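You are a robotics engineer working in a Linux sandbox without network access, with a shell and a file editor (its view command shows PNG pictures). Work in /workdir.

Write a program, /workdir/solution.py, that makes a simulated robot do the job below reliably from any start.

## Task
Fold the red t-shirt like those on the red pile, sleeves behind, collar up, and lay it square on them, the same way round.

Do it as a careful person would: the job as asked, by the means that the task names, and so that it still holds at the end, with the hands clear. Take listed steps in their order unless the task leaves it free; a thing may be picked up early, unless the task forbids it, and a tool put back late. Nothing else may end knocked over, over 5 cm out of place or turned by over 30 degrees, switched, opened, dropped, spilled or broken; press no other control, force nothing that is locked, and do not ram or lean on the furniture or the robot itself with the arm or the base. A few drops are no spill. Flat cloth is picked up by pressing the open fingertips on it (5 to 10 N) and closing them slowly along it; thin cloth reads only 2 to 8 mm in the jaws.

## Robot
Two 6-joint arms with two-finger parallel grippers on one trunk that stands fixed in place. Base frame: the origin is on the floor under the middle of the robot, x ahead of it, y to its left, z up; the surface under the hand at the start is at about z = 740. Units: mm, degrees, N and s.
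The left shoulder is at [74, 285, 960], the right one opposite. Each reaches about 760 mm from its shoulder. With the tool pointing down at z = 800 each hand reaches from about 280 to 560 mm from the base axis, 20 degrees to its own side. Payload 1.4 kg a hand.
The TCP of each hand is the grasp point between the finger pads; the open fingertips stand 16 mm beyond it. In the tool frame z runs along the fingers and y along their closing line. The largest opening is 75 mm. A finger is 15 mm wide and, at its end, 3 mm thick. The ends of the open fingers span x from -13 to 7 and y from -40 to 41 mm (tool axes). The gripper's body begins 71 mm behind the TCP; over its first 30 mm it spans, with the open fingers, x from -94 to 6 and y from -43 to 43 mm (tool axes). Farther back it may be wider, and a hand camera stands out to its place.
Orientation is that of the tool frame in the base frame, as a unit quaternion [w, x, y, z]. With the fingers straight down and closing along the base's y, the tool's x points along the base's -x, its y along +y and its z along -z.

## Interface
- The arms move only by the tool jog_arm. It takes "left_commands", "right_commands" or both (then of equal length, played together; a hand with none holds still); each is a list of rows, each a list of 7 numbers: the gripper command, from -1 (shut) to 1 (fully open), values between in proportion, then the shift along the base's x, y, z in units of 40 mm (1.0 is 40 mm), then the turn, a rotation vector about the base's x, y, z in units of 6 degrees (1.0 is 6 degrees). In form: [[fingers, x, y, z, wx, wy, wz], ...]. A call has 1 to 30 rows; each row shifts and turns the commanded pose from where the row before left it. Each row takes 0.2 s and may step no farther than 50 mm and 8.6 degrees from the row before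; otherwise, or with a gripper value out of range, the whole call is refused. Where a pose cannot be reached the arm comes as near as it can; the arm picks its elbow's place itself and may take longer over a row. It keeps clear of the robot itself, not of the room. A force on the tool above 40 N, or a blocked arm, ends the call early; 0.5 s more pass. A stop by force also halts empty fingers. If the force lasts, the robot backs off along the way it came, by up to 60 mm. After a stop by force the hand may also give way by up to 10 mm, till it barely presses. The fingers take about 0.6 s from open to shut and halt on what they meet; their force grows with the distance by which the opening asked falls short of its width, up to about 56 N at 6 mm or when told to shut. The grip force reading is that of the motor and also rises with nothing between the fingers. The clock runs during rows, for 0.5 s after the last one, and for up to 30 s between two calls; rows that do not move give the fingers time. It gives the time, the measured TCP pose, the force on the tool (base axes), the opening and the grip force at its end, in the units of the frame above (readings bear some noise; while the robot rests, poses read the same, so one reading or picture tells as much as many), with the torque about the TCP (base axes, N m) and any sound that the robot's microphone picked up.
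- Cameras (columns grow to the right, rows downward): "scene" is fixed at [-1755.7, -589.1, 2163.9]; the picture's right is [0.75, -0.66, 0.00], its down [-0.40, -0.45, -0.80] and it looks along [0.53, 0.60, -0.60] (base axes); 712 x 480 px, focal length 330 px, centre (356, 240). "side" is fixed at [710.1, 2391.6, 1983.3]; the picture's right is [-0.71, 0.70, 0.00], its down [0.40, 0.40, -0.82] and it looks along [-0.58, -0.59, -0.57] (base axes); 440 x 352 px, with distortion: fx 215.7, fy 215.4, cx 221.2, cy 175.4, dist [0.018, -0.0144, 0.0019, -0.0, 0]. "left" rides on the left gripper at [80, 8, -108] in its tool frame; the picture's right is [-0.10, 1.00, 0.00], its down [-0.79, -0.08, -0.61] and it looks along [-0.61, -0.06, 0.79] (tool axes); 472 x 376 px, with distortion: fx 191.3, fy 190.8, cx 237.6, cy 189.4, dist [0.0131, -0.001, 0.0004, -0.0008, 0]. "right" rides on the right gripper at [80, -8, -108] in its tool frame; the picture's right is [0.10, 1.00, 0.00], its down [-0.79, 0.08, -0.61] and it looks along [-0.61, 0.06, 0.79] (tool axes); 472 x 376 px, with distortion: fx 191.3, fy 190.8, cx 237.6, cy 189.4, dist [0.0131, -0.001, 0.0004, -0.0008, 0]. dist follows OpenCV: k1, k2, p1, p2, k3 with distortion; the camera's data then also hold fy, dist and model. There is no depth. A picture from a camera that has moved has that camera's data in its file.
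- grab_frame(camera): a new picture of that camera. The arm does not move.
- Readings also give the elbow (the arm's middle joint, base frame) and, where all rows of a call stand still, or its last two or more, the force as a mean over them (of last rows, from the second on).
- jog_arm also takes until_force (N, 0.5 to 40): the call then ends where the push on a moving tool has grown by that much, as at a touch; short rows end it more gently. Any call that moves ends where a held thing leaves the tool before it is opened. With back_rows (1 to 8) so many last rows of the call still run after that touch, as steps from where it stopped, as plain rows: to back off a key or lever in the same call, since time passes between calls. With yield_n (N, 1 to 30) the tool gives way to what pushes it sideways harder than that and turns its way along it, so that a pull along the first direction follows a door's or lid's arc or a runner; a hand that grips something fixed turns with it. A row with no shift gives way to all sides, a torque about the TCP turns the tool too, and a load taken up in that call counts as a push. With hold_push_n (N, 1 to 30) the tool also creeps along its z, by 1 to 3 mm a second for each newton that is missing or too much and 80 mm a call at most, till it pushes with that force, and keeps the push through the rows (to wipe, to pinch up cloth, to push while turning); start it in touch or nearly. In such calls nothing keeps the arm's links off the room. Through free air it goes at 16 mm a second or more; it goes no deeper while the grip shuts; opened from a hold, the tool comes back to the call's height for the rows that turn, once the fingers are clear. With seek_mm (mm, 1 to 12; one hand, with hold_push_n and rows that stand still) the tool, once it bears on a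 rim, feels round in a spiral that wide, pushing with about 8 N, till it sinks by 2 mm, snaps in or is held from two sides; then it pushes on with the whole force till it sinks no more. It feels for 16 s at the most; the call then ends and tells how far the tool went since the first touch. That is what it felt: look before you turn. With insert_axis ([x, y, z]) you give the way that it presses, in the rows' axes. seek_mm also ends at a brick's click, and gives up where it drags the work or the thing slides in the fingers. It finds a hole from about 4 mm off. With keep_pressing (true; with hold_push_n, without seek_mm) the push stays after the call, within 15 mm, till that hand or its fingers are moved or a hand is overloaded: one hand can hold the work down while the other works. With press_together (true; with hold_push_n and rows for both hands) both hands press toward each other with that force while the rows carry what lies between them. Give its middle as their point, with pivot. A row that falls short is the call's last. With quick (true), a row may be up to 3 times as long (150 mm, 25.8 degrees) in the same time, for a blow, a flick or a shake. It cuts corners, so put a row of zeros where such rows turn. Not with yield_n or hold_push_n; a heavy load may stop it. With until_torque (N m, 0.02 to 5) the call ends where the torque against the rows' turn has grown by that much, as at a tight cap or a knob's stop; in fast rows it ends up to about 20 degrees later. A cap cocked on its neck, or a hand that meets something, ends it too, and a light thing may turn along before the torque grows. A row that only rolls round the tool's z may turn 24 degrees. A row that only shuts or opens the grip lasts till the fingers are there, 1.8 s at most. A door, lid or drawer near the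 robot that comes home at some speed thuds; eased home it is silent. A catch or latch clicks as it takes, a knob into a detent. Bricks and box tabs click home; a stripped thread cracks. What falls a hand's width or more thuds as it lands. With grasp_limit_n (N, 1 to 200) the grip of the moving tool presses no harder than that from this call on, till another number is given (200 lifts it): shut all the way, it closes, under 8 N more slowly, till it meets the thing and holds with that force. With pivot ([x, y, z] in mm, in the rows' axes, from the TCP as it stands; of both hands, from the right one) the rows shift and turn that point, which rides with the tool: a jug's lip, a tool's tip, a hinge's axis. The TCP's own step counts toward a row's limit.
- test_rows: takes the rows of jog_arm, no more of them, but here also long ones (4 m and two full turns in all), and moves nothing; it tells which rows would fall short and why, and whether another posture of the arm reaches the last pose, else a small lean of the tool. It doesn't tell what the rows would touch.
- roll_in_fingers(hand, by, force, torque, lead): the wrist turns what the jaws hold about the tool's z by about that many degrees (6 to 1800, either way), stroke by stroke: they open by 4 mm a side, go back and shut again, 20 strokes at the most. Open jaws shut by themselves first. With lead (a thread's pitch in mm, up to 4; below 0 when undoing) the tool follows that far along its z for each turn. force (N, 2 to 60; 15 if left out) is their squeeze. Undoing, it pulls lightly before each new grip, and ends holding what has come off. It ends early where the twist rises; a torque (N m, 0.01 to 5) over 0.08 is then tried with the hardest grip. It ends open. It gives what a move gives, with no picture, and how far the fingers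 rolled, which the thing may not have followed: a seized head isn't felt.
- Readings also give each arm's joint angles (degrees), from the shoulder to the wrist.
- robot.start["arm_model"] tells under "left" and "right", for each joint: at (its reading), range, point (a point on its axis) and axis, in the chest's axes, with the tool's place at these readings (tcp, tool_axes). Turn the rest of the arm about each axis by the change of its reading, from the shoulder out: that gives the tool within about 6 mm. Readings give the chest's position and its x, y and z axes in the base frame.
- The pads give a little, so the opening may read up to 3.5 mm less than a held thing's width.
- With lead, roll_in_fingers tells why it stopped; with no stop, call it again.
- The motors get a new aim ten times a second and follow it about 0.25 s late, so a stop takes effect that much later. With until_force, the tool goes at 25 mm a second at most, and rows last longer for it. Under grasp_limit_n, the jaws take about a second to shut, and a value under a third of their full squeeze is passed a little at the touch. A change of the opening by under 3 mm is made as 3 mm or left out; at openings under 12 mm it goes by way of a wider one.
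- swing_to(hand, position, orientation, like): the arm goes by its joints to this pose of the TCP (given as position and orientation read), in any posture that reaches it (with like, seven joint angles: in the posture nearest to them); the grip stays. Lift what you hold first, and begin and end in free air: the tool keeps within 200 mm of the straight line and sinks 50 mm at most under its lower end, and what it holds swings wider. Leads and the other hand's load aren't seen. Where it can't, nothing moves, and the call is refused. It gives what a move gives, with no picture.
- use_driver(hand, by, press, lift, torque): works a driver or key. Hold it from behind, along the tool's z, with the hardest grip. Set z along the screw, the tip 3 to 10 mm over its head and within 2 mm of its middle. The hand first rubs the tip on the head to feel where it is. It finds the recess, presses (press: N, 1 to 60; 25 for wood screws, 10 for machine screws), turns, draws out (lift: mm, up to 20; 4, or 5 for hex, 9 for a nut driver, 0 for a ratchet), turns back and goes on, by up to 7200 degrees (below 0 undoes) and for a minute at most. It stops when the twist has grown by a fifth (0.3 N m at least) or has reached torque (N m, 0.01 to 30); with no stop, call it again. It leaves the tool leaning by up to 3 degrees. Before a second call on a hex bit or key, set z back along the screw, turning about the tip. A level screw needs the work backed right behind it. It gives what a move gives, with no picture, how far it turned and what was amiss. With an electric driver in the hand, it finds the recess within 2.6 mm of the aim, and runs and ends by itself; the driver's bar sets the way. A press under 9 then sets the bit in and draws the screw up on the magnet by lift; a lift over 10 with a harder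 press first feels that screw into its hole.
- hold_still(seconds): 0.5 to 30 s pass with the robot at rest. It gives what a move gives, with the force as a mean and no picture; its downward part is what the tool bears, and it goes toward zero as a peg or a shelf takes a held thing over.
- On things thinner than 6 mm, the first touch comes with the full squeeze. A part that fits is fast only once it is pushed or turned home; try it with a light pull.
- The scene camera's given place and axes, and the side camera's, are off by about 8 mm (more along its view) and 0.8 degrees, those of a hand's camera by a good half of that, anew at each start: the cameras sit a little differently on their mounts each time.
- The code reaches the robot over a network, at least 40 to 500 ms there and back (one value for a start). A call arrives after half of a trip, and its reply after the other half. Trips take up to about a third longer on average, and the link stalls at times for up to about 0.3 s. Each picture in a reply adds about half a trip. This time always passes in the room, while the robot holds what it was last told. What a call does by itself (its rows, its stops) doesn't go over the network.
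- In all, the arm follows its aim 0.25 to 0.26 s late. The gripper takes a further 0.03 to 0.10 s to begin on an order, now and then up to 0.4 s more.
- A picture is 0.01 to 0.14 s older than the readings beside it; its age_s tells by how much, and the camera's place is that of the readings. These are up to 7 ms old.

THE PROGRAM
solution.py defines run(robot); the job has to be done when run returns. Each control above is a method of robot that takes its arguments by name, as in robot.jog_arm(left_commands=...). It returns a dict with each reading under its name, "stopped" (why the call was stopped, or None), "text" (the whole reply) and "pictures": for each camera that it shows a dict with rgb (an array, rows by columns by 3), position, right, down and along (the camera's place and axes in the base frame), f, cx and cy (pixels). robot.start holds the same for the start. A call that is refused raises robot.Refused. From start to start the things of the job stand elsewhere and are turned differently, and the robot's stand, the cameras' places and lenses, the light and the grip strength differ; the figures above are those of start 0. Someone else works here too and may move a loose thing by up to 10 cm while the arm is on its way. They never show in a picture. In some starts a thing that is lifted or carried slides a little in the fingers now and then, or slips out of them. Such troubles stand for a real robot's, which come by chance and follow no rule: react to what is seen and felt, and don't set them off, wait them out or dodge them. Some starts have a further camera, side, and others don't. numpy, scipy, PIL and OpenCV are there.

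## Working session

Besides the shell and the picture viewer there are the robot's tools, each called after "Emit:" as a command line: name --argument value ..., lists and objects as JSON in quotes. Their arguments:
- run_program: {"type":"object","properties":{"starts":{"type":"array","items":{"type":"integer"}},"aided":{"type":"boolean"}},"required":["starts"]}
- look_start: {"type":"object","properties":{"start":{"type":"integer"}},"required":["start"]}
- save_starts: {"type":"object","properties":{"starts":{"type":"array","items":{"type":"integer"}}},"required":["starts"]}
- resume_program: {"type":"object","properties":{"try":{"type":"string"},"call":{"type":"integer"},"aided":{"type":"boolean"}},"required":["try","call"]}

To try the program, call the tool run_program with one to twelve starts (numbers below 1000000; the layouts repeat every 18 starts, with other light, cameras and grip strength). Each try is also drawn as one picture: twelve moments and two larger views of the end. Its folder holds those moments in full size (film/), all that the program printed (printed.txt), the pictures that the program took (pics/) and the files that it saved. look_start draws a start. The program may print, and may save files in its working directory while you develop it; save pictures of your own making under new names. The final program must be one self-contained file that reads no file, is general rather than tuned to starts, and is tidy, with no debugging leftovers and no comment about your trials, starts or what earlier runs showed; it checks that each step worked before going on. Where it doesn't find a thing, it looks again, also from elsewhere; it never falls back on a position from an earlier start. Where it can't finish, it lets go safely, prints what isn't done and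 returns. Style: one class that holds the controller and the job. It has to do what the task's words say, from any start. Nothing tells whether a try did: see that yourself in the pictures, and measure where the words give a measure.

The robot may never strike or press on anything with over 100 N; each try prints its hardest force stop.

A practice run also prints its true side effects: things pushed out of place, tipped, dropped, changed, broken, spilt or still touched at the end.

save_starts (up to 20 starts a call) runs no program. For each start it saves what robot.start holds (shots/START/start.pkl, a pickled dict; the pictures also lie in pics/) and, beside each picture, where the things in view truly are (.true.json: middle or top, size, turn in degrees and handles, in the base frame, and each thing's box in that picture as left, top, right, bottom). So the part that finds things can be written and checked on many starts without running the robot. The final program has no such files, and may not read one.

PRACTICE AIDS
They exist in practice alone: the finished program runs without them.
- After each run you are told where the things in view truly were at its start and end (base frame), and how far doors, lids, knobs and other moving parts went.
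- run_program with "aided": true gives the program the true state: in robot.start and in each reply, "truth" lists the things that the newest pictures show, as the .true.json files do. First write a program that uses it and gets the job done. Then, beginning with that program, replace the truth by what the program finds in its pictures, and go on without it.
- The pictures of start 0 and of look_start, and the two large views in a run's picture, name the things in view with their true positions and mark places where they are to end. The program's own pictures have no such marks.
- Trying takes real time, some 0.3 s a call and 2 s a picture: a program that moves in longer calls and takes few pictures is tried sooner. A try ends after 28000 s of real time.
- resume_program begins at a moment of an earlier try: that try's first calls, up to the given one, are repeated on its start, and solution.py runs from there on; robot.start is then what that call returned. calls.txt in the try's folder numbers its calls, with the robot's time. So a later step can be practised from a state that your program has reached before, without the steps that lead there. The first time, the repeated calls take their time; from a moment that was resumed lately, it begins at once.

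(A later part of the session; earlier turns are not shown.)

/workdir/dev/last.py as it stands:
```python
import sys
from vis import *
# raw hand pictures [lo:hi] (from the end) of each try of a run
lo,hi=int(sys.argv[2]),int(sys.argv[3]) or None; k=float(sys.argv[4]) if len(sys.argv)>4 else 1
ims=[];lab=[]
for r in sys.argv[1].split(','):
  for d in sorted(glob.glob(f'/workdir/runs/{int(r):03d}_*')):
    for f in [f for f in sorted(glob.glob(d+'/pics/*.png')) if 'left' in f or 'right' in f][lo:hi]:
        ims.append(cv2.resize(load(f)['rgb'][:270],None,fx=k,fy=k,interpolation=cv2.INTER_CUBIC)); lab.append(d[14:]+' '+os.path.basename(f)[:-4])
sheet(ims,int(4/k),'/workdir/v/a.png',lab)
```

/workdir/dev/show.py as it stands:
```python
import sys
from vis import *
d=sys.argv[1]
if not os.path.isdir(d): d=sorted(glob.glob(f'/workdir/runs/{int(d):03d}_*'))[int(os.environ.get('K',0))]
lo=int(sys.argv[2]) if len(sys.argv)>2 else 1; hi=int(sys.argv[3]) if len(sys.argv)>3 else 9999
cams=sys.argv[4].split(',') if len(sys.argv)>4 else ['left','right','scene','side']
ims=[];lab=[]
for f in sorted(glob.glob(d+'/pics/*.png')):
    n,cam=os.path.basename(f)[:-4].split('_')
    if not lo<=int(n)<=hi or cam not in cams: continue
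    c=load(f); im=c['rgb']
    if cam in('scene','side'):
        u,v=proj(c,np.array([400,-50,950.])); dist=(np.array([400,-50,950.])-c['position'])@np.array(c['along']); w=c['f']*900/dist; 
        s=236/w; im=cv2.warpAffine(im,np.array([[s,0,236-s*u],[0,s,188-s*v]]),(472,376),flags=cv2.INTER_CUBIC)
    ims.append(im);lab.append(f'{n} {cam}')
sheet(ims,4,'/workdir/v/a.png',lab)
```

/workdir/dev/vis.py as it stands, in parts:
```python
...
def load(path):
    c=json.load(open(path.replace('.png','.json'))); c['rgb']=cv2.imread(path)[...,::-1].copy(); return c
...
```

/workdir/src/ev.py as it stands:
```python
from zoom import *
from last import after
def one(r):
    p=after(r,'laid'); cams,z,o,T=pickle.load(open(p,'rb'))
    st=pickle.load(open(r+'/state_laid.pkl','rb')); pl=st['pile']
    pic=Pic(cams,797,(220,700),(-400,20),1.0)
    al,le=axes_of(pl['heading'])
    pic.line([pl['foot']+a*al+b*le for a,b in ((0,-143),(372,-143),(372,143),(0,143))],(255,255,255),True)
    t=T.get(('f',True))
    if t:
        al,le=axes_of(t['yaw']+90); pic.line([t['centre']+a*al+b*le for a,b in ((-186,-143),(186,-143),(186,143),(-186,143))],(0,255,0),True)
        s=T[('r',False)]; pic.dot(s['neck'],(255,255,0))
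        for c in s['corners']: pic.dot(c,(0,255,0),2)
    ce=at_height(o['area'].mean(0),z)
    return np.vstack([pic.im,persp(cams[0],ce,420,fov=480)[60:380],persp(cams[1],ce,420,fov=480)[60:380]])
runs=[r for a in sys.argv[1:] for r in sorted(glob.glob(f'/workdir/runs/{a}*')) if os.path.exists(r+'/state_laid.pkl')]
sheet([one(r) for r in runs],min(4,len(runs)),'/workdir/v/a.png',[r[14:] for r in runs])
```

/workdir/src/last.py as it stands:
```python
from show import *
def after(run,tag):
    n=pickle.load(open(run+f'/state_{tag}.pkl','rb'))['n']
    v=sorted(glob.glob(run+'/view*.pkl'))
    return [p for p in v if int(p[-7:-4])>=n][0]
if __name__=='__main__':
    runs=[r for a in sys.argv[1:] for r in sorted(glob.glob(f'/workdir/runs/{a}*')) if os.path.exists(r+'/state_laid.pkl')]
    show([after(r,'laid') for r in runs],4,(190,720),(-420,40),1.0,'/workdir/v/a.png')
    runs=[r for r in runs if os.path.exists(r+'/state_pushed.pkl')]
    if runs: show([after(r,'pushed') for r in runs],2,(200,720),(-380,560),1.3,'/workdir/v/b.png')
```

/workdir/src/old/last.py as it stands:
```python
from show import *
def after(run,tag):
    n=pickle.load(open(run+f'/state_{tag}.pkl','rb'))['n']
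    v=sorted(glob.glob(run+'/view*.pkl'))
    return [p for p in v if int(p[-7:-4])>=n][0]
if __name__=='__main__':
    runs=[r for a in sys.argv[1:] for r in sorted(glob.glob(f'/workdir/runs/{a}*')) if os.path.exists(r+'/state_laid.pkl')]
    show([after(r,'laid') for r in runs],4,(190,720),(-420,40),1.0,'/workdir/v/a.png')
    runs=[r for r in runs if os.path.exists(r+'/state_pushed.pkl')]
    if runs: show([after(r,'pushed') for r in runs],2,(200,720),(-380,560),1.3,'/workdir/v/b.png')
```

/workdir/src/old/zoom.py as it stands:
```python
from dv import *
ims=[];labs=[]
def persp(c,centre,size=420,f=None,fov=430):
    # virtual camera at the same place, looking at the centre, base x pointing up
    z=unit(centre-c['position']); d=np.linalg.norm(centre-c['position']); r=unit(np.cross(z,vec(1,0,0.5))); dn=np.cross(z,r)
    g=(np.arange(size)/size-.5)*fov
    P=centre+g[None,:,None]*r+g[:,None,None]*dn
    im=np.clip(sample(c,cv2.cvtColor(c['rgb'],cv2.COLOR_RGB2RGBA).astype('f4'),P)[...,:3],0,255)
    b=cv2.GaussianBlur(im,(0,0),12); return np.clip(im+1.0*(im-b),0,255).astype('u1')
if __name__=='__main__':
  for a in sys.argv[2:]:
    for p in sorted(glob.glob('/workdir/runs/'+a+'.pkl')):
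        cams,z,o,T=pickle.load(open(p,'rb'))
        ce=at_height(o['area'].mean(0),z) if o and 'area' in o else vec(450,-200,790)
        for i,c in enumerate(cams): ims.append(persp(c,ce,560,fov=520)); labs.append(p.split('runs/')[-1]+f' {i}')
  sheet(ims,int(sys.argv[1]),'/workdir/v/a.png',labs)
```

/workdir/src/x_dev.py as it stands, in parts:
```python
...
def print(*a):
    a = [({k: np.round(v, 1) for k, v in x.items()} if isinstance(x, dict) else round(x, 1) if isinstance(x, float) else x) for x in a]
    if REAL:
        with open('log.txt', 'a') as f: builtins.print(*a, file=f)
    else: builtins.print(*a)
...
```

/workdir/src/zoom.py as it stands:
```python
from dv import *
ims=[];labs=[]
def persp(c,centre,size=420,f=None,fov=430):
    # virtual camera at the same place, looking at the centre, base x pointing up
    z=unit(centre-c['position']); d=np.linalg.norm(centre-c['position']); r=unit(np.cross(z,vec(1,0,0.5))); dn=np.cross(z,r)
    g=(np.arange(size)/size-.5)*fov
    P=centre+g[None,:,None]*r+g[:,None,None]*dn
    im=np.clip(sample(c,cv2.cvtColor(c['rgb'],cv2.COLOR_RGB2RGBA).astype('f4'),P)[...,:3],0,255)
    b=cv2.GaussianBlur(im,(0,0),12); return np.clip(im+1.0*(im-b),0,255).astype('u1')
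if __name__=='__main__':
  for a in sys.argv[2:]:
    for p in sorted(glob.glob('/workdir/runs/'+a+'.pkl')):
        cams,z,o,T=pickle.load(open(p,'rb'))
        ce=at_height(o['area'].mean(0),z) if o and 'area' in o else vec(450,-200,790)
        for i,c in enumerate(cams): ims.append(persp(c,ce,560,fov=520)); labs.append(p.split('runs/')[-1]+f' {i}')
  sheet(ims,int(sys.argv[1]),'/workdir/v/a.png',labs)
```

```bash
cd /workdir/src; python3 ev.py 031; for s in 36 42 45 47; do echo == $s; grep -h "view\|REL\|MISH\|Error\|collar\|pinch at" ../runs/031_start$s/log.txt | grep -v " heap " | cut -c1-260; done
```

```text
== 36
   pinch at [395 245 740][11 0] [502 -55 740][31 3]
   view042 spread {'heading': -2.9, 'foot': array([247.4,  74.3,   0. ]), 'width': 429.1, 'length': 486.6} [547 67 742][310 304 754] [245 -136 758] [668 -172 741] [709 276 748] open 0.59 top 790.0 ('[495 -555 769]', 2.0) ('[500 -550 749]', 0.0)
   pinch at [479 260 740][90 0] [493 -138 740][90 0]
   view064 halved {'heading': -6.3, 'foot': array([278.4, 220.5,   0. ]), 'width': 495.2, 'length': 354.7} [624 211 742][552 454 741] [527 5 744] [463 -20 741] [513 462 634] open 0.5 top 766.0 ('[495 -555 769]', 2.0) ('[500 -550 749]', 0.0)
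   view120 halved {'heading': -5.0, 'foot': array([277.6, 223.3,   0. ]), 'width': 484.8, 'length': 359.6} [624 211 742][552 454 741] [527 5 744] [463 -19 741] [513 462 634] open 0.5 top 766.0 ('[479 -202 769]', -5.0) ('[481 -207 749]', -5.0)
   collar [[643.7 282.4]
   pinch at [539 76 744][-4 33]
   pinch at [281 103 740][1 0]
   REL corners [153 -126] [177 120] [-171 73] [-173 -134] neck [166 9] own [120 -16] [112 -43] [58 39] [54 -25]
   REL corners [152 -129] [178 117] [-170 76] [-175 -129] neck [172 6] own [119 -18] [112 -45] [58 38] [54 -26]
   REL corners [153 -129] [178 117] [-170 75] [-175 -130] neck [172 5] own [119 -18] [112 -45] [58 38] [54 -27]
   REL corners [-176 -132] [156 -131] [178 115] [-170 73] neck [172 4] own [119 -21] [111 -48] [58 35] [54 -29]
== 42
   pinch at [415 455 740][16 0] [535 156 744][35 39]
   view042 spread {'heading': -1.3, 'foot': array([253.1,  72. ,   0. ]), 'width': 434.9, 'length': 482.1} [565 66 742][325 298 757] [276 -125 756] [660 -171 741] [711 284 746] open 0.57 top 798.0 ('[510 -426 769]', 5.0) ('[514 -417 749]', 3.0)
   pinch at [473 268 740][90 0] [487 -138 740][90 0]
   view064 halved {'heading': -6.4, 'foot': array([272.3, 235.9,   0. ]), 'width': 524.6, 'length': 356.3} [635 209 742][592 452 742] [503 -11 751] [496 -27 741] [553 496 755] open 0.51 top 770.0 ('[510 -426 769]', 5.0) ('[514 -417 749]', 3.0)
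   view106 halved {'heading': -5.1, 'foot': array([273.3, 233.2,   0. ]), 'width': 523.9, 'length': 355.0} [636 209 742][592 452 742] [503 -11 751] [495 -27 741] [553 496 755] open 0.51 top 770.0 ('[493 -216 769]', -4.0) ('[499 -222 749]', -6.0)
   collar [[634.  282.3]
   pinch at [534 73 744][-4 33]
   pinch at [276 99 740][1 0]
   REL corners [156 -128] [163 141] [-184 131] [-156 -137] neck [164 19] own [100 -3] [69 -55] [73 31] [21 -37]
   REL corners [-155 -139] [161 -126] [160 141] [-185 129] neck [165 21] own [100 -3] [70 -56] [73 30] [20 -38]
   REL corners [-159 -138] [161 -129] [162 137] [-183 129] neck [166 17] own [99 -6] [69 -59] [72 27] [21 -41]
== 45
   pinch at [568 308 741][-4 6] [611 -8 744][19 30]
   view042 spread {'heading': -0.4, 'foot': array([232. ,  74.2,   0. ]), 'width': 454.8, 'length': 480.1} [536 72 742][219 292 659] [219 -125 658] [644 -165 741] [678 324 741] open 0.61 top 787.0 ('[561 -520 769]', -1.0) ('[567 -519 749]', -4.0)
   pinch at [455 284 740][90 0] [470 -140 740][90 0]
   view063 halved {'heading': -5.9, 'foot': array([274.8, 231.3,   0. ]), 'width': 515.0, 'length': 368.6} [630 194 742][563 485 742] [531 48 742] [480 -18 741] [567 488 756] open 0.53 top 769.0 ('[561 -520 769]', -1.0) ('[567 -519 749]', -4.0)
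   view119 halved {'heading': -4.2, 'foot': array([275.4, 230. ,   0. ]), 'width': 510.7, 'length': 369.7} [630 194 742][563 485 742] [531 48 742] [476 -13 745] [567 488 756] open 0.52 top 769.0 ('[497 -198 769]', -3.0) ('[500 -203 749]', -4.0)
   collar [[647.9 255.9]
   pinch at [526 56 743][-7 27]
   pinch at [270 97 740][-2 0]
   REL corners [144 -148] [175 136] [-173 124] [-170 -123] neck [170 10] own [92 -29] [98 -108] [62 39] [60 -32]
   REL corners [151 -147] [174 136] [-174 118] [-169 -128] neck [174 8] own [92 -32] [101 -111] [61 35] [60 -35]
   REL corners [152 -152] [177 130] [-172 116] [-170 -130] neck [175 3] own [93 -37] [101 -115] [62 31] [61 -40]
== 47
   pinch at [538 310 740][-3 0] [585 -7 743][21 27]
   view043 spread {'heading': -3.0, 'foot': array([230.5,  84.9,   0. ]), 'width': 458.8, 'length': 496.8} [519 52 742][295 300 742] [240 -150 761] [675 -199 741] [700 280 744] open 0.6 top 795.0 ('[502 -538 769]', 2.0) ('[507 -533 749]', -1.0)
   pinch at [451 285 740][90 0] [466 -144 740][90 0]
   view064 halved {'heading': -5.2, 'foot': array([275.8, 250. ,   0. ]), 'width': 553.8, 'length': 369.1} [638 170 742][566 455 745] [515 -6 749] [464 -42 747] [580 502 741] open 0.55 top 770.0 ('[502 -538 769]', 2.0) ('[507 -533 749]', -1.0)
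   view134 halved {'heading': -4.1, 'foot': array([274.9, 248.7,   0. ]), 'width': 552.7, 'length': 370.8} [638 170 742][566 455 745] [515 -6 749] [464 -42 747] [580 502 741] open 0.55 top 770.0 ('[481 -232 769]', -7.0) ('[484 -242 749]', -8.0)
   collar [[647.9 267.3]
   pinch at [527 66 744][-7 30]
   pinch at [270 105 740][-2 0]
   REL corners [160 -117] [151 150] [-164 129] [-165 -135] neck [163 17] own [64 -39] [74 -84] [79 45] [18 -12]
   REL corners [-167 -135] [163 -118] [151 147] [-164 127] neck [167 15] own [65 -43] [75 -85] [79 42] [19 -14]
   REL corners [-166 -139] [165 -119] [149 147] [-164 123] neck [167 15] own [65 -44] [77 -87] [78 40] [18 -17]
   REL corners [-165 -143] [167 -120] [149 144] [-165 119] neck [168 14] own [66 -47] [78 -89] [79 38] [20 -20]
```

View /workdir/v/a.png

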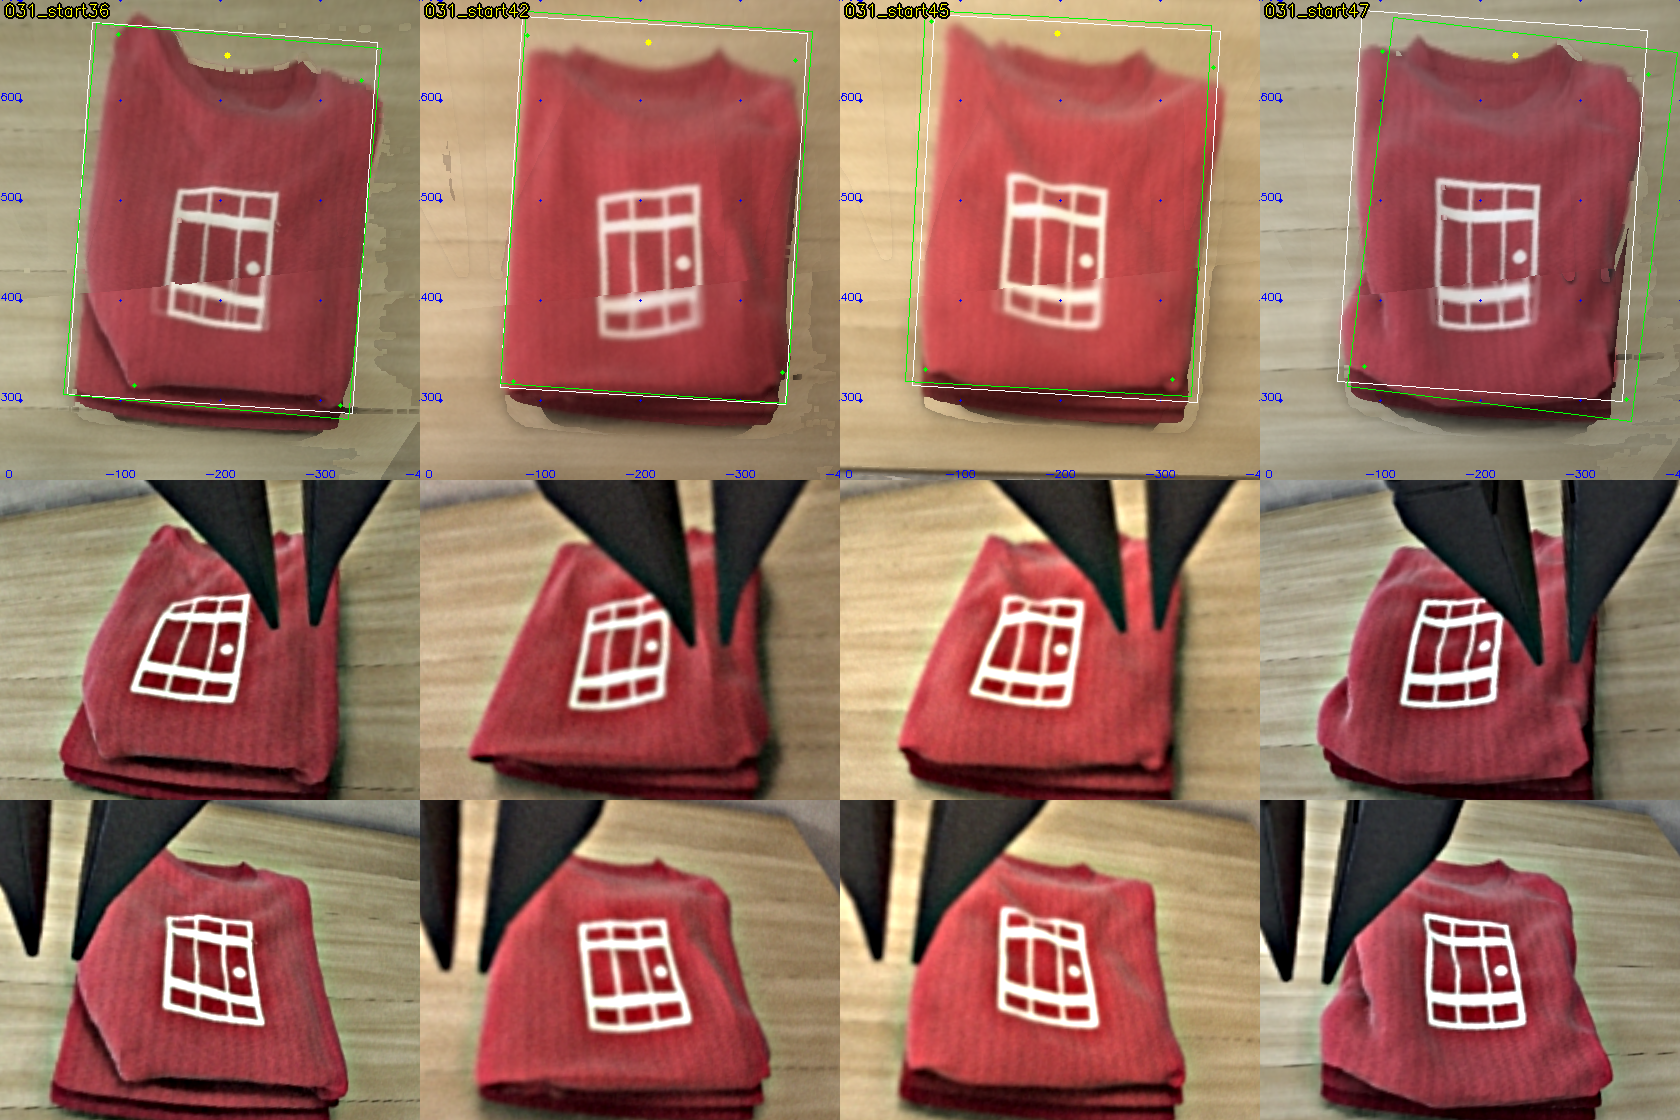

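```bash
cd /workdir/src; for s in 36 42 45 47; do echo == $s; sed -n '/saved pushed/,/saved laid/p' ../runs/031_start$s/log.txt | cut -c1-200; grep -A1 "saved laid" ../runs/031_start$s/log.txt | tail -1 | cut -c1-250; done; python3 - <<'E'
import pickle,glob
for s in (36,42,45,47):
    p=sorted(glob.glob(f'/workdir/runs/031_start{s}/view*.pkl'))[-1]
    T=pickle.load(open(p,'rb'))[3]; print(T[('r',False)]); print(T[('f',True)])
E
```

```text
== 36
== saved pushed 120
   collar [[643.7 282.4]
 [627.3 138.4]] axis -4.4 weft -5.0 warp -6.0
   pinch at [539 76 744][-4 33]
#125 942s t230.3 r[542 80 744] e[2 4 12] w72.4
#126 1096s t245.2 r[546 83 743] e[6 7 13] w6.8
#127 1120s t247.2 r[544 86 756] e[-2 3 1] w6.8
#128 1146s t249.2 l[281 105 806] e[0 2 -3] w40.3
   pinch at [281 103 740][1 0]
#129 1165s t250.8 l[285 102 744] e[4 -1 15] w40.3
#130 1198s t253.5 l[284 101 747] e[3 -2 22] w20.2 stopped in row 4 (left hand): the held thing left the tool; the commanded pose is now the 
#131 1229s t255.9 l[285 99 743] e[4 -4 18] w2.2
#132 1292s t261.4 l[360 15 1325] e[4 2 -11] w2.2 r[603 -71 1307] e[3 4 -14] w6.8
#133 1300s t262.4 l[356 15 1326] e[6 0 -11] w2.2 r[604 -73 1315] e[-2 4 -7] w6.8
#134 1308s t263.4 l[353 17 1325] e[8 0 -11] w2.2 r[608 -73 1317] e[-4 6 -5] w6.8
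== hang 134
   truth [658 -99 1214] [616 -108 961] [620 -73 1245] [552 -78 1151] [573 -8 858]
#136 1389s t273.1 l[339 -47 1064] e[2 0 -6] w2.2 r[607 -64 1056] e[-5 -1 -4] w6.5
#137 1400s t274.4 l[338 -46 1064] e[2 0 -6] w2.2 r[607 -64 1055] e[-5 -2 -4] w6.5
== reverse 137
   truth [669 -55 936] [593 -227 781] [612 -71 976] [548 -92 880] [532 -227 793]
#141 1488s t282.1 l[313 -317 803] e[6 4 -1] w2.2 r[577 -325 805] e[-1 1 1] w6.5
== down 141
   truth [638 -202 781] [597 -228 781] [586 -256 785] [540 -169 789] [531 -232 787]
== saved laid 145
   view152 heap {'heading': -6.8, 'foot': array([ 295.5, -186.8,    0. ]), 'width': 270.8, 'length': 377.7} [645 -207 781][597 -228 781] [587 -255 782] [540 -168 789] [531 -232 787] open 0.27 top 827.0 ('[479 -202 769]', -5.0) ('[481 -207 749]', -5.0
== 42
== saved pushed 106
   collar [[634.  282.3]
 [619.7 133.6]] axis -4.0 weft -3.0 warp -4.5
   pinch at [534 73 744][-4 33]
#111 831s t201.2 r[535 74 745] e[1 2 13] w71.8
#112 1002s t216.8 r[543 83 745] e[9 10 17] w6.5
#113 1027s t218.7 r[540 85 755] e[-3 2 -1] w6.5
#114 1050s t220.9 l[275 101 808] e[-1 2 -2] w39.6
   pinch at [276 99 740][1 0]
#115 1067s t222.4 l[276 99 743] e[1 1 15] w39.6
#116 1168s t230.3 l[278 96 743] e[2 -3 18] w3.8
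#117 1230s t235.4 l[364 5 1324] e[4 3 -12] w3.2 r[606 -84 1315] e[-3 3 -6] w6.5
#118 1239s t236.4 l[361 5 1323] e[7 2 -13] w3.2 r[609 -84 1315] e[-5 5 -7] w6.5
== hang 118
   truth [671 -118 1201] [622 -106 955] [606 -77 1244] [577 -81 1138] [554 -31 852]
#120 1328s t245.8 l[339 -57 1063] e[-1 2 -7] w3.1 r[605 -74 1053] e[-4 -1 -7] w6.5
#121 1338s t247.1 l[340 -57 1063] e[-1 2 -7] w3.1 r[605 -74 1051] e[-4 -1 -8] w6.5
== reverse 121
   truth [682 -76 921] [590 -228 781] [595 -87 978] [569 -98 871] [511 -253 780]
#125 1428s t254.6 l[317 -330 806] e[3 4 1] w3.1 r[577 -334 799] e[-1 1 -4] w6.3
== down 125
   truth [657 -208 781] [593 -226 781] [557 -276 788] [568 -190 791] [511 -254 780]
== saved laid 129
   view136 heap {'heading': -5.0, 'foot': array([ 302.6, -195.9,    0. ]), 'width': 275.3, 'length': 350.9} [658 -208 781][593 -226 781] [558 -276 788] [568 -190 790] [511 -254 780] open 0.29 top 823.0 ('[493 -216 769]', -4.0) ('[499 -222 749]', -6.0
== 45
== saved pushed 119
   collar [[647.9 255.9]
 [625.3 112.1]] axis -7.4 weft -6.0 warp -7.5
   pinch at [526 56 743][-7 27]
#124 922s t228.1 r[529 58 745] e[2 2 14] w72.5
#125 1044s t238.8 r[534 63 746] e[6 7 18] w8.1
#126 1069s t240.9 r[530 65 756] e[-4 2 -2] w7.8
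#127 1092s t243.0 l[271 98 811] e[1 2 1] w39.8
   pinch at [270 97 740][-2 0]
#128 1107s t244.5 l[272 94 743] e[2 -2 15] w39.8
#129 1136s t246.9 l[271 94 745] e[1 -3 20] w17.7 stopped in row 4 (left hand): the held thing left the tool; the commanded pose is now the 
#130 1164s t249.3 l[271 93 742] e[1 -3 17] w1.8
#131 1230s t254.6 l[357 10 1325] e[5 1 -11] w1.8 r[599 -75 1315] e[2 3 -7] w7.8
#132 1241s t255.7 l[353 11 1325] e[7 0 -12] w1.8 r[601 -77 1318] e[-1 3 -3] w7.8
#133 1249s t256.6 l[349 14 1324] e[9 1 -13] w1.8 r[605 -76 1317] e[-3 6 -4] w7.8
== hang 133
   truth [663 -97 1218] [604 -98 928] [608 -61 1322] [568 -63 1156] [590 3 860]
#135 1326s t265.6 l[336 -52 1065] e[4 -1 -5] w1.8 r[607 -64 1055] e[-1 1 -3] w7.8
#136 1336s t266.9 l[336 -52 1064] e[3 -1 -6] w1.8 r[607 -64 1056] e[-1 0 -2] w7.8
== reverse 136
   truth [683 -48 938] [590 -233 790] [613 -54 1055] [570 -76 889] [555 -233 780]
#140 1427s t274.3 l[311 -324 804] e[5 2 0] w1.8 r[578 -326 805] e[2 1 1] w7.5
== down 140
   truth [666 -197 781] [587 -232 781] [587 -309 806] [561 -162 788] [555 -233 780]
== saved laid 144
   view151 heap {'heading': -6.3, 'foot': array([ 305.4, -186.9,    0. ]), 'width': 269.9, 'length': 354.5} [667 -197 781][587 -232 781] [589 -311 804] [561 -162 788] [555 -233 780] open 0.28 top 820.0 ('[497 -198 769]', -3.0) ('[500 -203 749]', -4.0
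== 47
== saved pushed 134
   collar [[647.9 267.3]
 [629.7 123.3]] axis -6.9 weft -5.0 warp -7.0
   pinch at [527 66 744][-7 30]
#139 875s t280.7 r[537 74 761] e[11 7 28] w71.8
#140 986s t290.5 r[539 73 754] e[11 7 23] w5.3
#141 1019s t292.7 r[538 73 767] e[-1 0 1] w5.3
#142 1044s t295.0 l[271 106 810] e[1 1 0] w40.1
   pinch at [270 105 740][-2 0]
#143 1063s t296.7 l[274 102 740] e[3 -3 12] w40.1
#144 1097s t299.7 l[274 102 743] e[4 -3 18] w11.6 stopped in row 5 (left hand): the held thing left the tool; the commanded pose is now the 
#145 1128s t302.3 l[274 101 740] e[3 -3 15] w2.1
#146 1200s t308.2 l[364 2 1323] e[5 -2 -14] w1.9 r[609 -82 1312] e[-1 5 -10] w5.3
#147 1213s t309.5 l[361 2 1322] e[7 -5 -14] w1.9 r[610 -83 1316] e[-5 6 -5] w5.3
== hang 147
   truth [662 -138 1211] [579 -143 940] [612 -89 1283] [587 -106 1149] [569 -34 858]
#149 1304s t319.1 l[341 -57 1065] e[2 -1 -5] w1.9 r[604 -71 1054] e[-4 0 -4] w5.3
#150 1315s t320.6 l[341 -57 1065] e[2 -1 -5] w1.9 r[605 -72 1054] e[-3 -1 -5] w5.3
== reverse 150
   truth [670 -104 926] [539 -279 785] [594 -102 1013] [575 -122 879] [496 -246 780]
#154 1415s t329.6 l[313 -330 805] e[2 1 0] w1.9 r[576 -334 803] e[1 1 -1] w5.1
== down 154
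   truth [645 -235 781] [540 -279 781] [541 -325 791] [564 -198 790] [497 -246 780]
== saved laid 158
   view165 heap {'heading': -4.6, 'foot': array([ 306.7, -197.1,    0. ]), 'width': 267.2, 'length': 350.6} [645 -235 781][540 -279 781] [544 -324 790] [565 -197 789] [497 -246 780] open 0.28 top 837.0 ('[481 -232 769]', -7.0) ('[484 -242 749]', -8.0
{'name': 'red t-shirt', 'centre': [497.0, -557.0, 795.0], 'corners': [[330.0, -690.0, 794.0], [661.0, -677.0, 782.0], [675.0, -431.0, 787.0], [329.0, -485.0, 785.0]], 'top_z': 827.0, 'own_corners': [[621.0, -569.0, 781.0], [614.0, -596.0, 782.0], [558.0, -515.0, 788.0], [556.0, -579.0, 787.0]], 'lies_open': 0.27, 'neck': [673.0, -542.0, 781.0]}
{'name': 'folded red t-shirt', 'centre': [501.0, -552.0, 769.0], 'size': [286.0, 372.0, 20.0], 'yaw': -88.0, 'tilt': 0, 'foot_top_z': [760.0, 779.0]}
{'name': 'red t-shirt', 'centre': [501.0, -422.0, 793.0], 'corners': [[373.0, -571.0, 789.0], [691.0, -528.0, 785.0], [664.0, -264.0, 790.0], [322.0, -308.0, 800.0]], 'top_z': 822.0, 'own_corners': [[616.0, -413.0, 781.0], [592.0, -468.0, 787.0], [586.0, -383.0, 790.0], [542.0, -456.0, 780.0]], 'lies_open': 0.29, 'neck': [680.0, -383.0, 781.0]}
{'name': 'folded red t-shirt', 'centre': [517.0, -417.0, 769.0], 'size': [286.0, 372.0, 20.0], 'yaw': -84.0, 'tilt': 0, 'foot_top_z': [760.0, 779.0]}
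{'name': 'red t-shirt', 'centre': [554.0, -519.0, 794.0], 'corners': [[710.0, -669.0, 783.0], [740.0, -387.0, 794.0], [391.0, -395.0, 796.0], [389.0, -641.0, 797.0]], 'top_z': 820.0, 'own_corners': [[653.0, -553.0, 781.0], [660.0, -631.0, 800.0], [624.0, -484.0, 788.0], [621.0, -555.0, 780.0]], 'lies_open': 0.28, 'neck': [736.0, -514.0, 781.0]}
{'name': 'folded red t-shirt', 'centre': [561.0, -514.0, 769.0], 'size': [286.0, 372.0, 20.0], 'yaw': -91.0, 'tilt': 0, 'foot_top_z': [760.0, 779.0]}
{'name': 'red t-shirt', 'centre': [493.0, -530.0, 796.0], 'corners': [[345.0, -671.0, 803.0], [676.0, -642.0, 786.0], [653.0, -378.0, 785.0], [340.0, -409.0, 793.0]], 'top_z': 836.0, 'own_corners': [[574.0, -571.0, 781.0], [587.0, -613.0, 789.0], [585.0, -486.0, 790.0], [527.0, -545.0, 780.0]], 'lies_open': 0.28, 'neck': [675.0, -508.0, 781.0]}
{'name': 'folded red t-shirt', 'centre': [507.0, -525.0, 769.0], 'size': [286.0, 372.0, 20.0], 'yaw': -89.0, 'tilt': 0, 'foot_top_z': [760.0, 779.0]}
```

View /workdir/runs/031_start45/film.png

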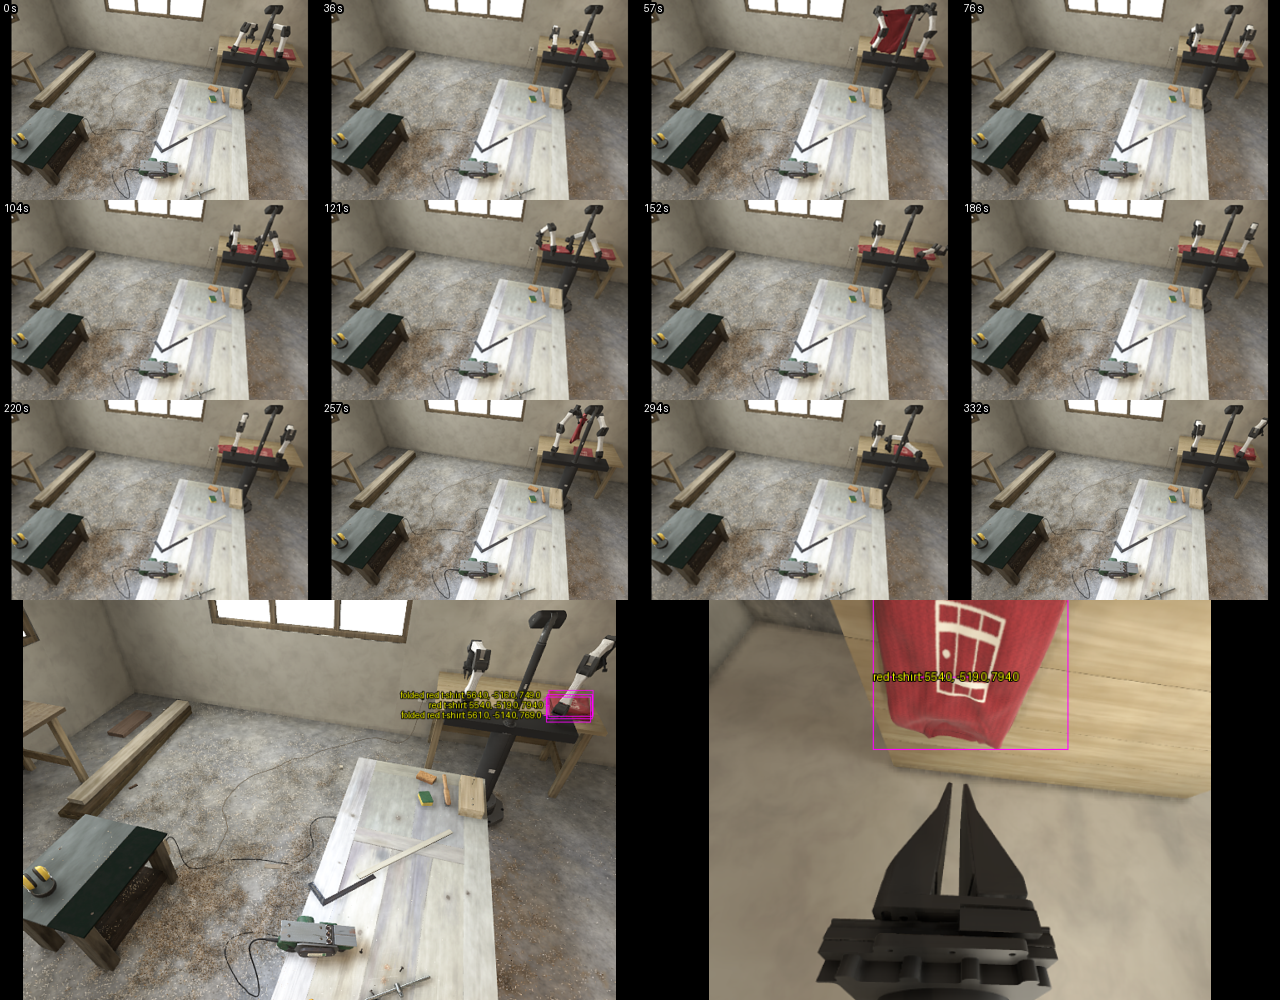

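```bash
cd /workdir/src; cat raw.py; python3 raw.py 4 '031_start36/mark*' '031_start42/mark*' '031_start45/mark*' '031_start47/mark*'
```

```text
from dv import *
ims=[];labs=[]
for a in sys.argv[2:]:
    for p in sorted(glob.glob('/workdir/runs/'+a+'.pkl')):
        cams=pickle.load(open(p,'rb'))[0]
        for i,c in enumerate(cams): ims.append(cv2.resize(c['rgb'],None,fx=1.3,fy=1.3,interpolation=cv2.INTER_CUBIC)); labs.append(p.split('runs/')[-1]+f' {i}')
sheet(ims,int(sys.argv[1]),'/workdir/v/a.png',labs)
```

View /workdir/v/a.png

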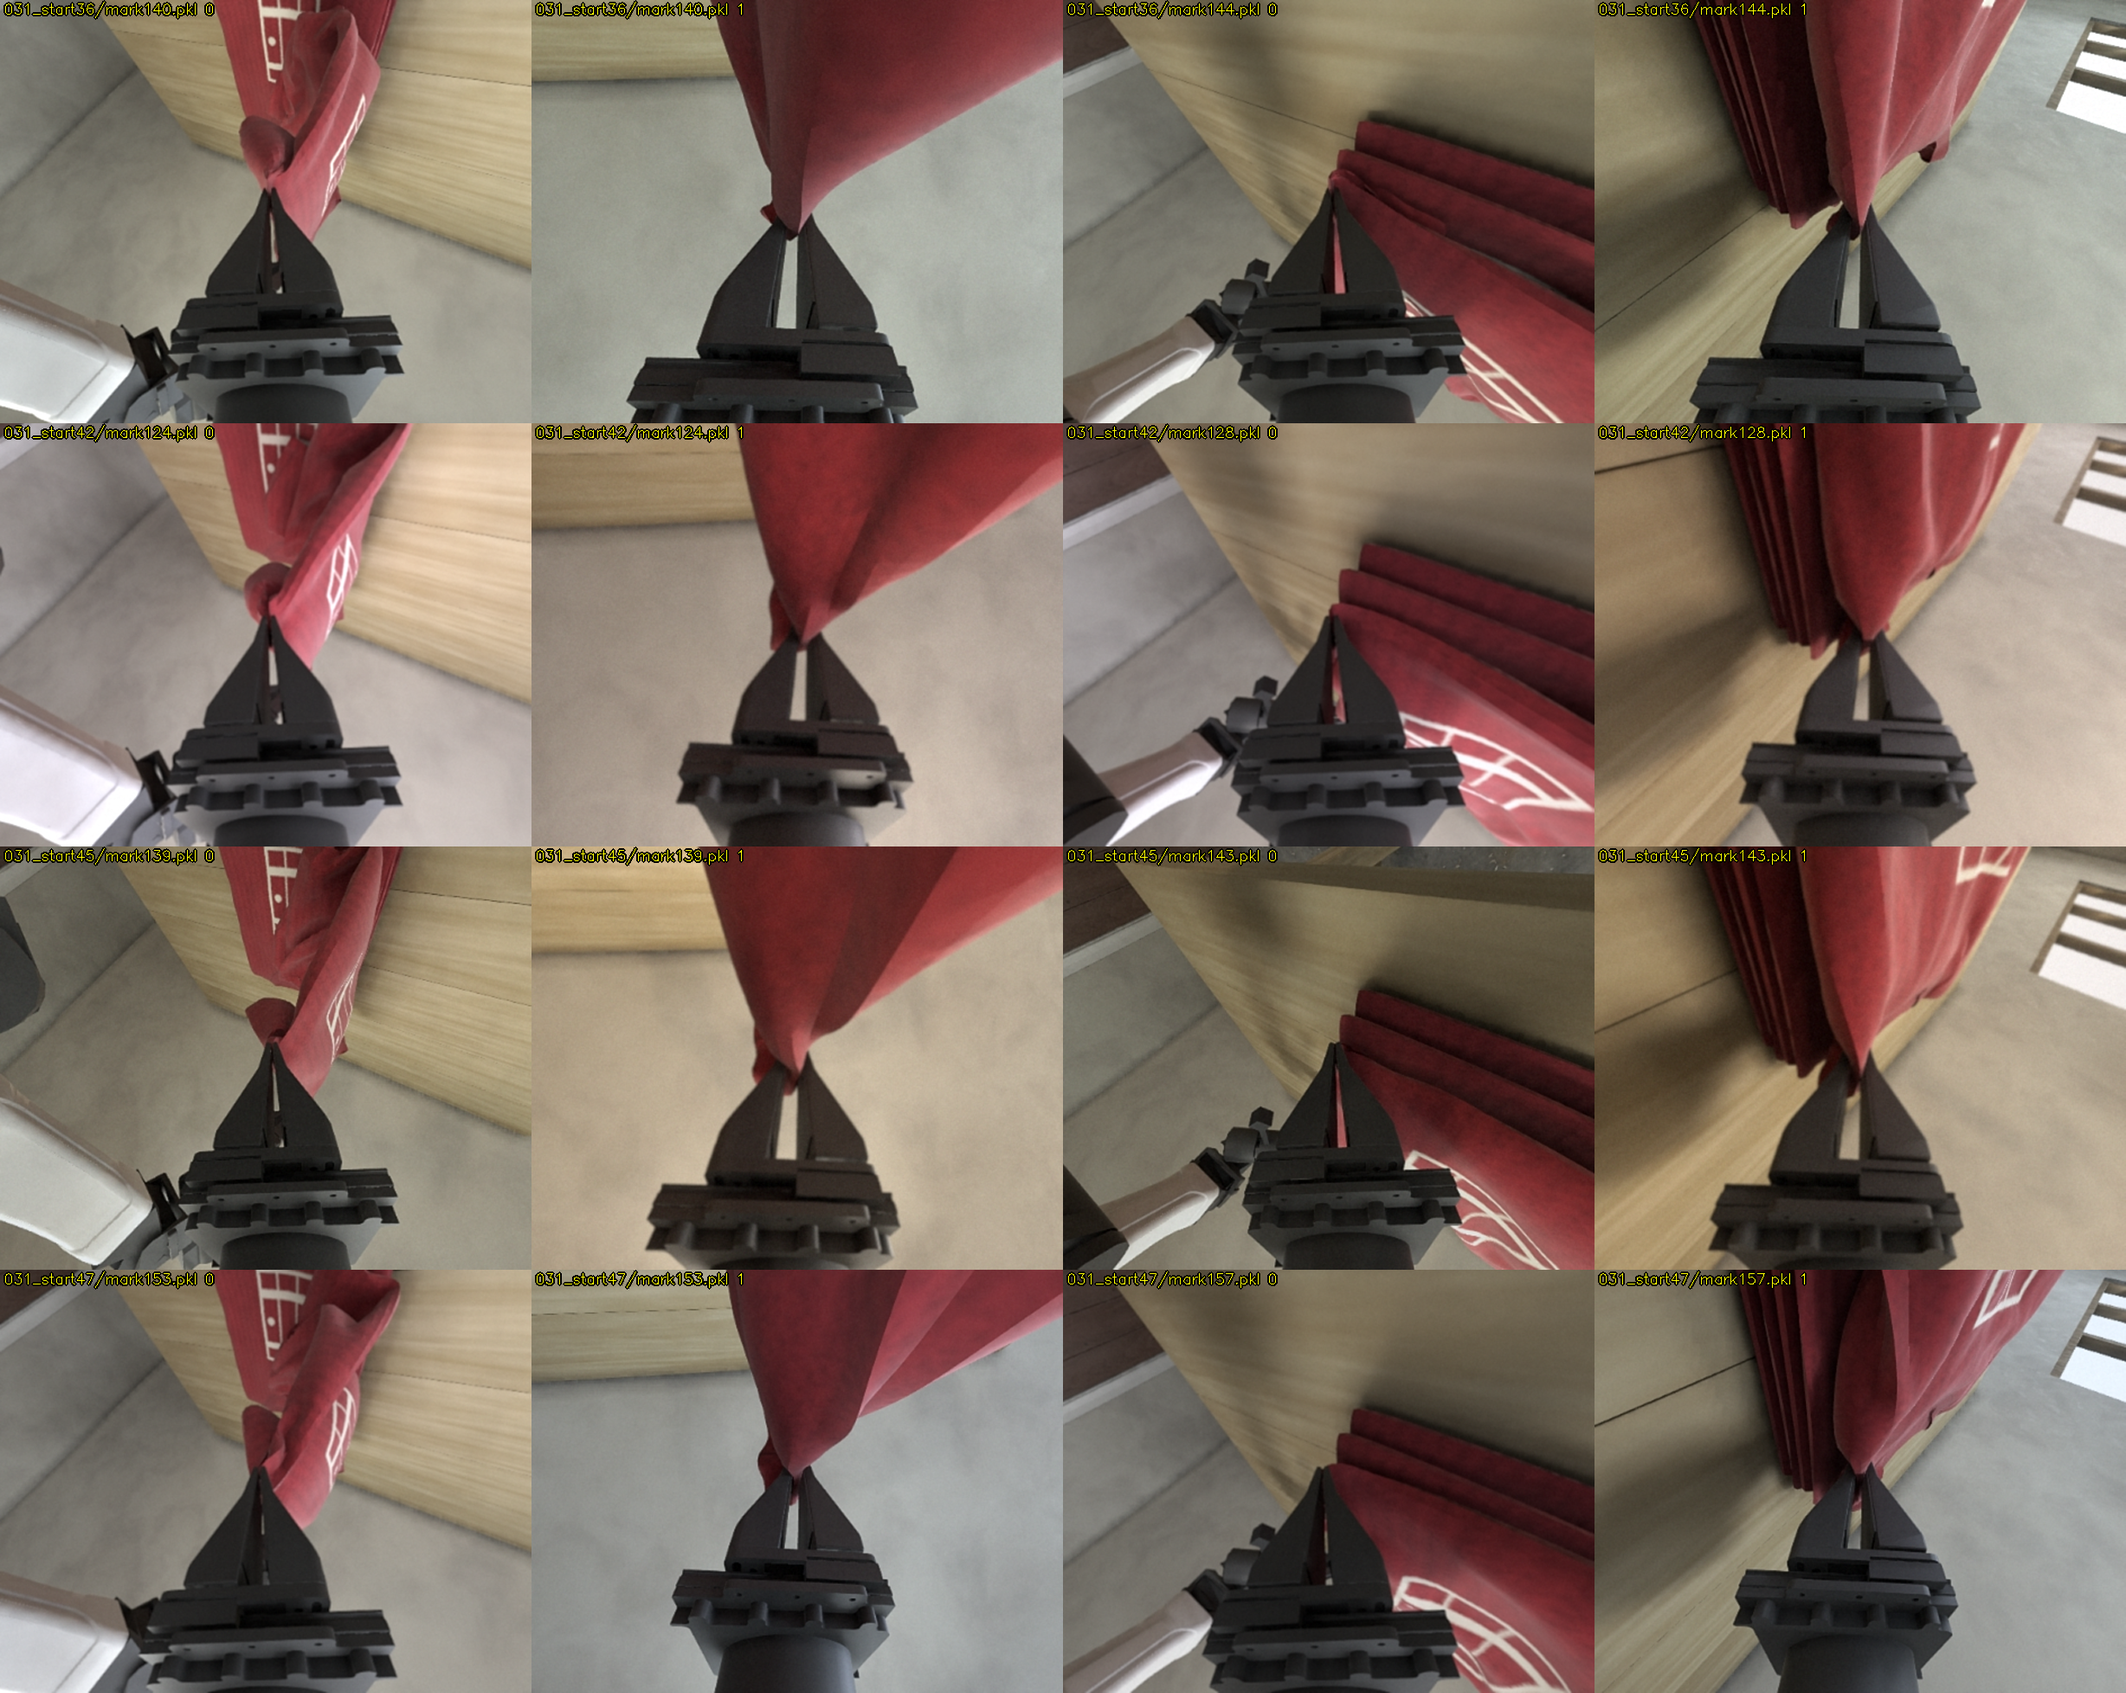

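```bash
cd /workdir/src; for s in 36 42 45 47; do echo == $s; sed -n '/saved spread/,/saved T1/p' ../runs/031_start$s/log.txt | cut -c1-170; done; cat show.py; python3 show.py 4 '031_start*/view04*' '031_start*/view06[34]'
```

```text
== 36
== saved spread 35
   view042 spread {'heading': -2.9, 'foot': array([247.4,  74.3,   0. ]), 'width': 429.1, 'length': 486.6} [547 67 742][310 304 754] [245 -136 758] [668 -172 741] [709 27
   pinch at [479 260 740][90 0] [493 -138 740][90 0]
#46 418s t90.7 l[483 261 742] e[3 1 14] w40.3 r[497 -137 735] e[3 1 7] w40.3
#47 523s t99.1 l[489 258 742] e[9 -2 16] w5.8 r[500 -137 735] e[6 0 10] w2.9
#48 591s t102.9 l[542 396 1144] e[2 -1 -5] w5.4 r[540 -1 1137] e[0 -3 -13] w2.9
#49 599s t103.9 l[542 402 1142] e[2 -2 -7] w5.4 r[539 -3 1135] e[-1 1 -13] w2.9
#50 606s t105.0 l[541 407 1145] e[1 -2 -6] w5.4 r[538 -9 1137] e[-2 2 -13] w2.9
#51 614s t106.0 l[540 413 1145] e[1 -3 -5] w5.4 r[538 -13 1137] e[-2 3 -12] w2.9
#52 623s t107.2 l[541 417 1142] e[1 -5 -7] w5.4 r[537 -18 1137] e[-3 4 -12] w2.9
#53 630s t108.2 l[540 420 1146] e[0 -7 -4] w5.4 r[537 -22 1137] e[-3 7 -13] w2.9
== hang 53
   truth [530 200 800] [492 426 846] [507 -20 856] [534 -45 908] [594 438 905]
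#55 713s t117.5 l[353 451 800] e[52 -8 48] w5.0 r[314 17 800] e[53 -3 49] w2.5
#56 729s t119.2 l[308 460 753] e[8 1 1] w5.0 r[266 24 753] e[5 4 1] w2.5
== saved T1 57
== 42
== saved spread 35
   view042 spread {'heading': -1.3, 'foot': array([253.1,  72. ,   0. ]), 'width': 434.9, 'length': 482.1} [565 66 742][325 298 757] [276 -125 756] [660 -171 741] [711 28
   pinch at [473 268 740][90 0] [487 -138 740][90 0]
#46 423s t89.1 l[475 268 740] e[2 0 13] w40.0 r[486 -137 739] e[-1 2 11] w38.2
#47 470s t93.4 l[481 265 740] e[7 -2 15] w3.2 r[492 -137 739] e[5 1 14] w2.5
#48 508s t97.0 l[539 401 1142] e[-1 -1 -8] w3.2 r[538 -1 1133] e[-2 0 -17] w2.3
#49 515s t98.0 l[538 406 1145] e[-2 -1 -5] w3.2 r[537 -4 1136] e[-2 4 -14] w2.3
#50 522s t98.9 l[538 412 1144] e[-2 -1 -6] w3.2 r[536 -12 1135] e[-3 3 -15] w2.3
#51 530s t99.9 l[537 416 1144] e[-3 -3 -6] w3.2 r[536 -18 1136] e[-3 2 -14] w2.3
#52 537s t100.8 l[538 423 1141] e[-2 -3 -9] w3.2 r[535 -21 1136] e[-4 5 -14] w2.3
#53 544s t101.7 l[537 425 1143] e[-3 -6 -7] w3.2 r[535 -25 1136] e[-4 6 -14] w2.3
== hang 53
   truth [545 207 798] [525 437 844] [505 -15 846] [537 -52 901] [607 428 909]
#55 629s t111.1 l[352 458 798] e[53 -8 46] w3.1 r[311 13 799] e[52 -3 47] w2.3
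#56 645s t112.8 l[307 466 752] e[7 2 0] w3.1 r[262 21 752] e[2 6 0] w2.3
== saved T1 57
== 45
== saved spread 35
   view042 spread {'heading': -0.4, 'foot': array([232. ,  74.2,   0. ]), 'width': 454.8, 'length': 480.1} [536 72 742][219 292 659] [219 -125 658] [644 -165 741] [678 32
   pinch at [455 284 740][90 0] [470 -140 740][90 0]
#46 450s t91.0 l[459 284 740] e[4 1 12] w39.8 r[473 -139 739] e[3 2 11] w39.5
#47 557s t104.0 l[463 282 739] e[8 -1 14] w3.6 r[476 -139 738] e[6 2 14] w3.1
#48 594s t107.8 l[536 408 1146] e[-4 -2 -4] w3.4 r[538 -13 1142] e[-2 -2 -8] w3.1
#49 601s t108.7 l[537 415 1146] e[-3 -2 -4] w3.4 r[537 -15 1136] e[-2 2 -14] w3.1
#50 609s t109.8 l[537 420 1146] e[-3 -2 -4] w3.4 r[537 -22 1139] e[-3 1 -11] w3.1
#51 616s t110.7 l[537 426 1146] e[-3 -3 -4] w3.4 r[537 -26 1137] e[-2 3 -12] w3.1
#52 623s t111.6 l[536 428 1147] e[-4 -6 -3] w3.4 r[537 -29 1137] e[-3 6 -12] w3.1
== hang 52
   truth [526 186 801] [515 466 862] [482 31 850] [533 -39 913] [556 466 890]
#54 698s t120.7 l[354 462 803] e[53 -4 51] w3.4 r[314 11 802] e[53 -1 50] w3.1
#55 715s t122.3 l[306 468 755] e[6 1 3] w3.4 r[264 16 756] e[4 4 4] w3.1
== saved T1 56
== 47
== saved spread 36
   view043 spread {'heading': -3.0, 'foot': array([230.5,  84.9,   0. ]), 'width': 458.8, 'length': 496.8} [519 52 742][295 300 742] [240 -150 761] [675 -199 741] [700 28
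   pinch at [451 285 740][90 0] [466 -144 740][90 0]
#47 417s t102.0 l[455 282 739] e[3 -2 11] w41.0 r[469 -144 745] e[3 0 17] w39.5
#48 448s t105.5 l[456 281 739] e[4 -3 14] w2.9 r[471 -145 745] e[4 0 20] w2.5
#49 488s t109.4 l[538 408 1146] e[-2 -4 -4] w2.9 r[534 -15 1141] e[-6 -1 -8] w2.3
#50 496s t110.7 l[537 416 1146] e[-3 -3 -4] w2.9 r[536 -15 1138] e[-5 4 -11] w2.3
#51 503s t111.9 l[536 421 1145] e[-4 -3 -5] w2.9 r[537 -23 1143] e[-4 3 -7] w2.3
#52 511s t113.1 l[537 426 1145] e[-3 -4 -5] w2.9 r[536 -28 1142] e[-4 4 -8] w2.3
#53 519s t114.3 l[539 429 1147] e[-1 -7 -3] w2.7 r[536 -32 1143] e[-4 5 -7] w2.3
== hang 53
   truth [541 171 790] [516 436 866] [501 -19 844] [518 -70 901] [584 448 891]
#55 598s t124.5 l[350 458 801] e[49 -14 50] w2.5 r[309 6 801] e[48 -5 48] w2.1
#56 619s t126.6 l[306 469 754] e[5 0 2] w2.5 r[264 13 755] e[4 3 3] w2.1
== saved T1 57
from dv import *
def show(paths,cols=2,X=(150,850),Y=(-420,600),res=1.7,out='/workdir/v/a.png'):
    ims=[];labs=[]
    for p in paths:
        cams,z,o,T=pickle.load(open(p,'rb'))
        pic=Pic(cams,z,X,Y,res)
        if isinstance(o,dict) and 'outline' in o: pic.line(o['outline'][::3],closed=True)
        elif isinstance(o,dict):
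            for h,(q,R) in o.items(): pic.line([q-20*R[:,1],q+20*R[:,1]],(255,255,255)); pic.dot(q,(255,255,255),2)
        for t in T.values():
            if 'neck' in t:
                pic.dot(t['neck'],(255,255,0))
                for c,k in zip(t['own_corners'],[(0,255,0),(0,160,255),(255,0,255),(0,255,255)]): pic.dot(c,k)
        ims.append(pic.im); labs.append(p.split('runs/')[-1])
    sheet(ims,cols,out,labs)
if __name__=='__main__':
    show([p for a in sys.argv[1:] for p in sorted(glob.glob('/workdir/runs/'+a+'.pkl'))])
```

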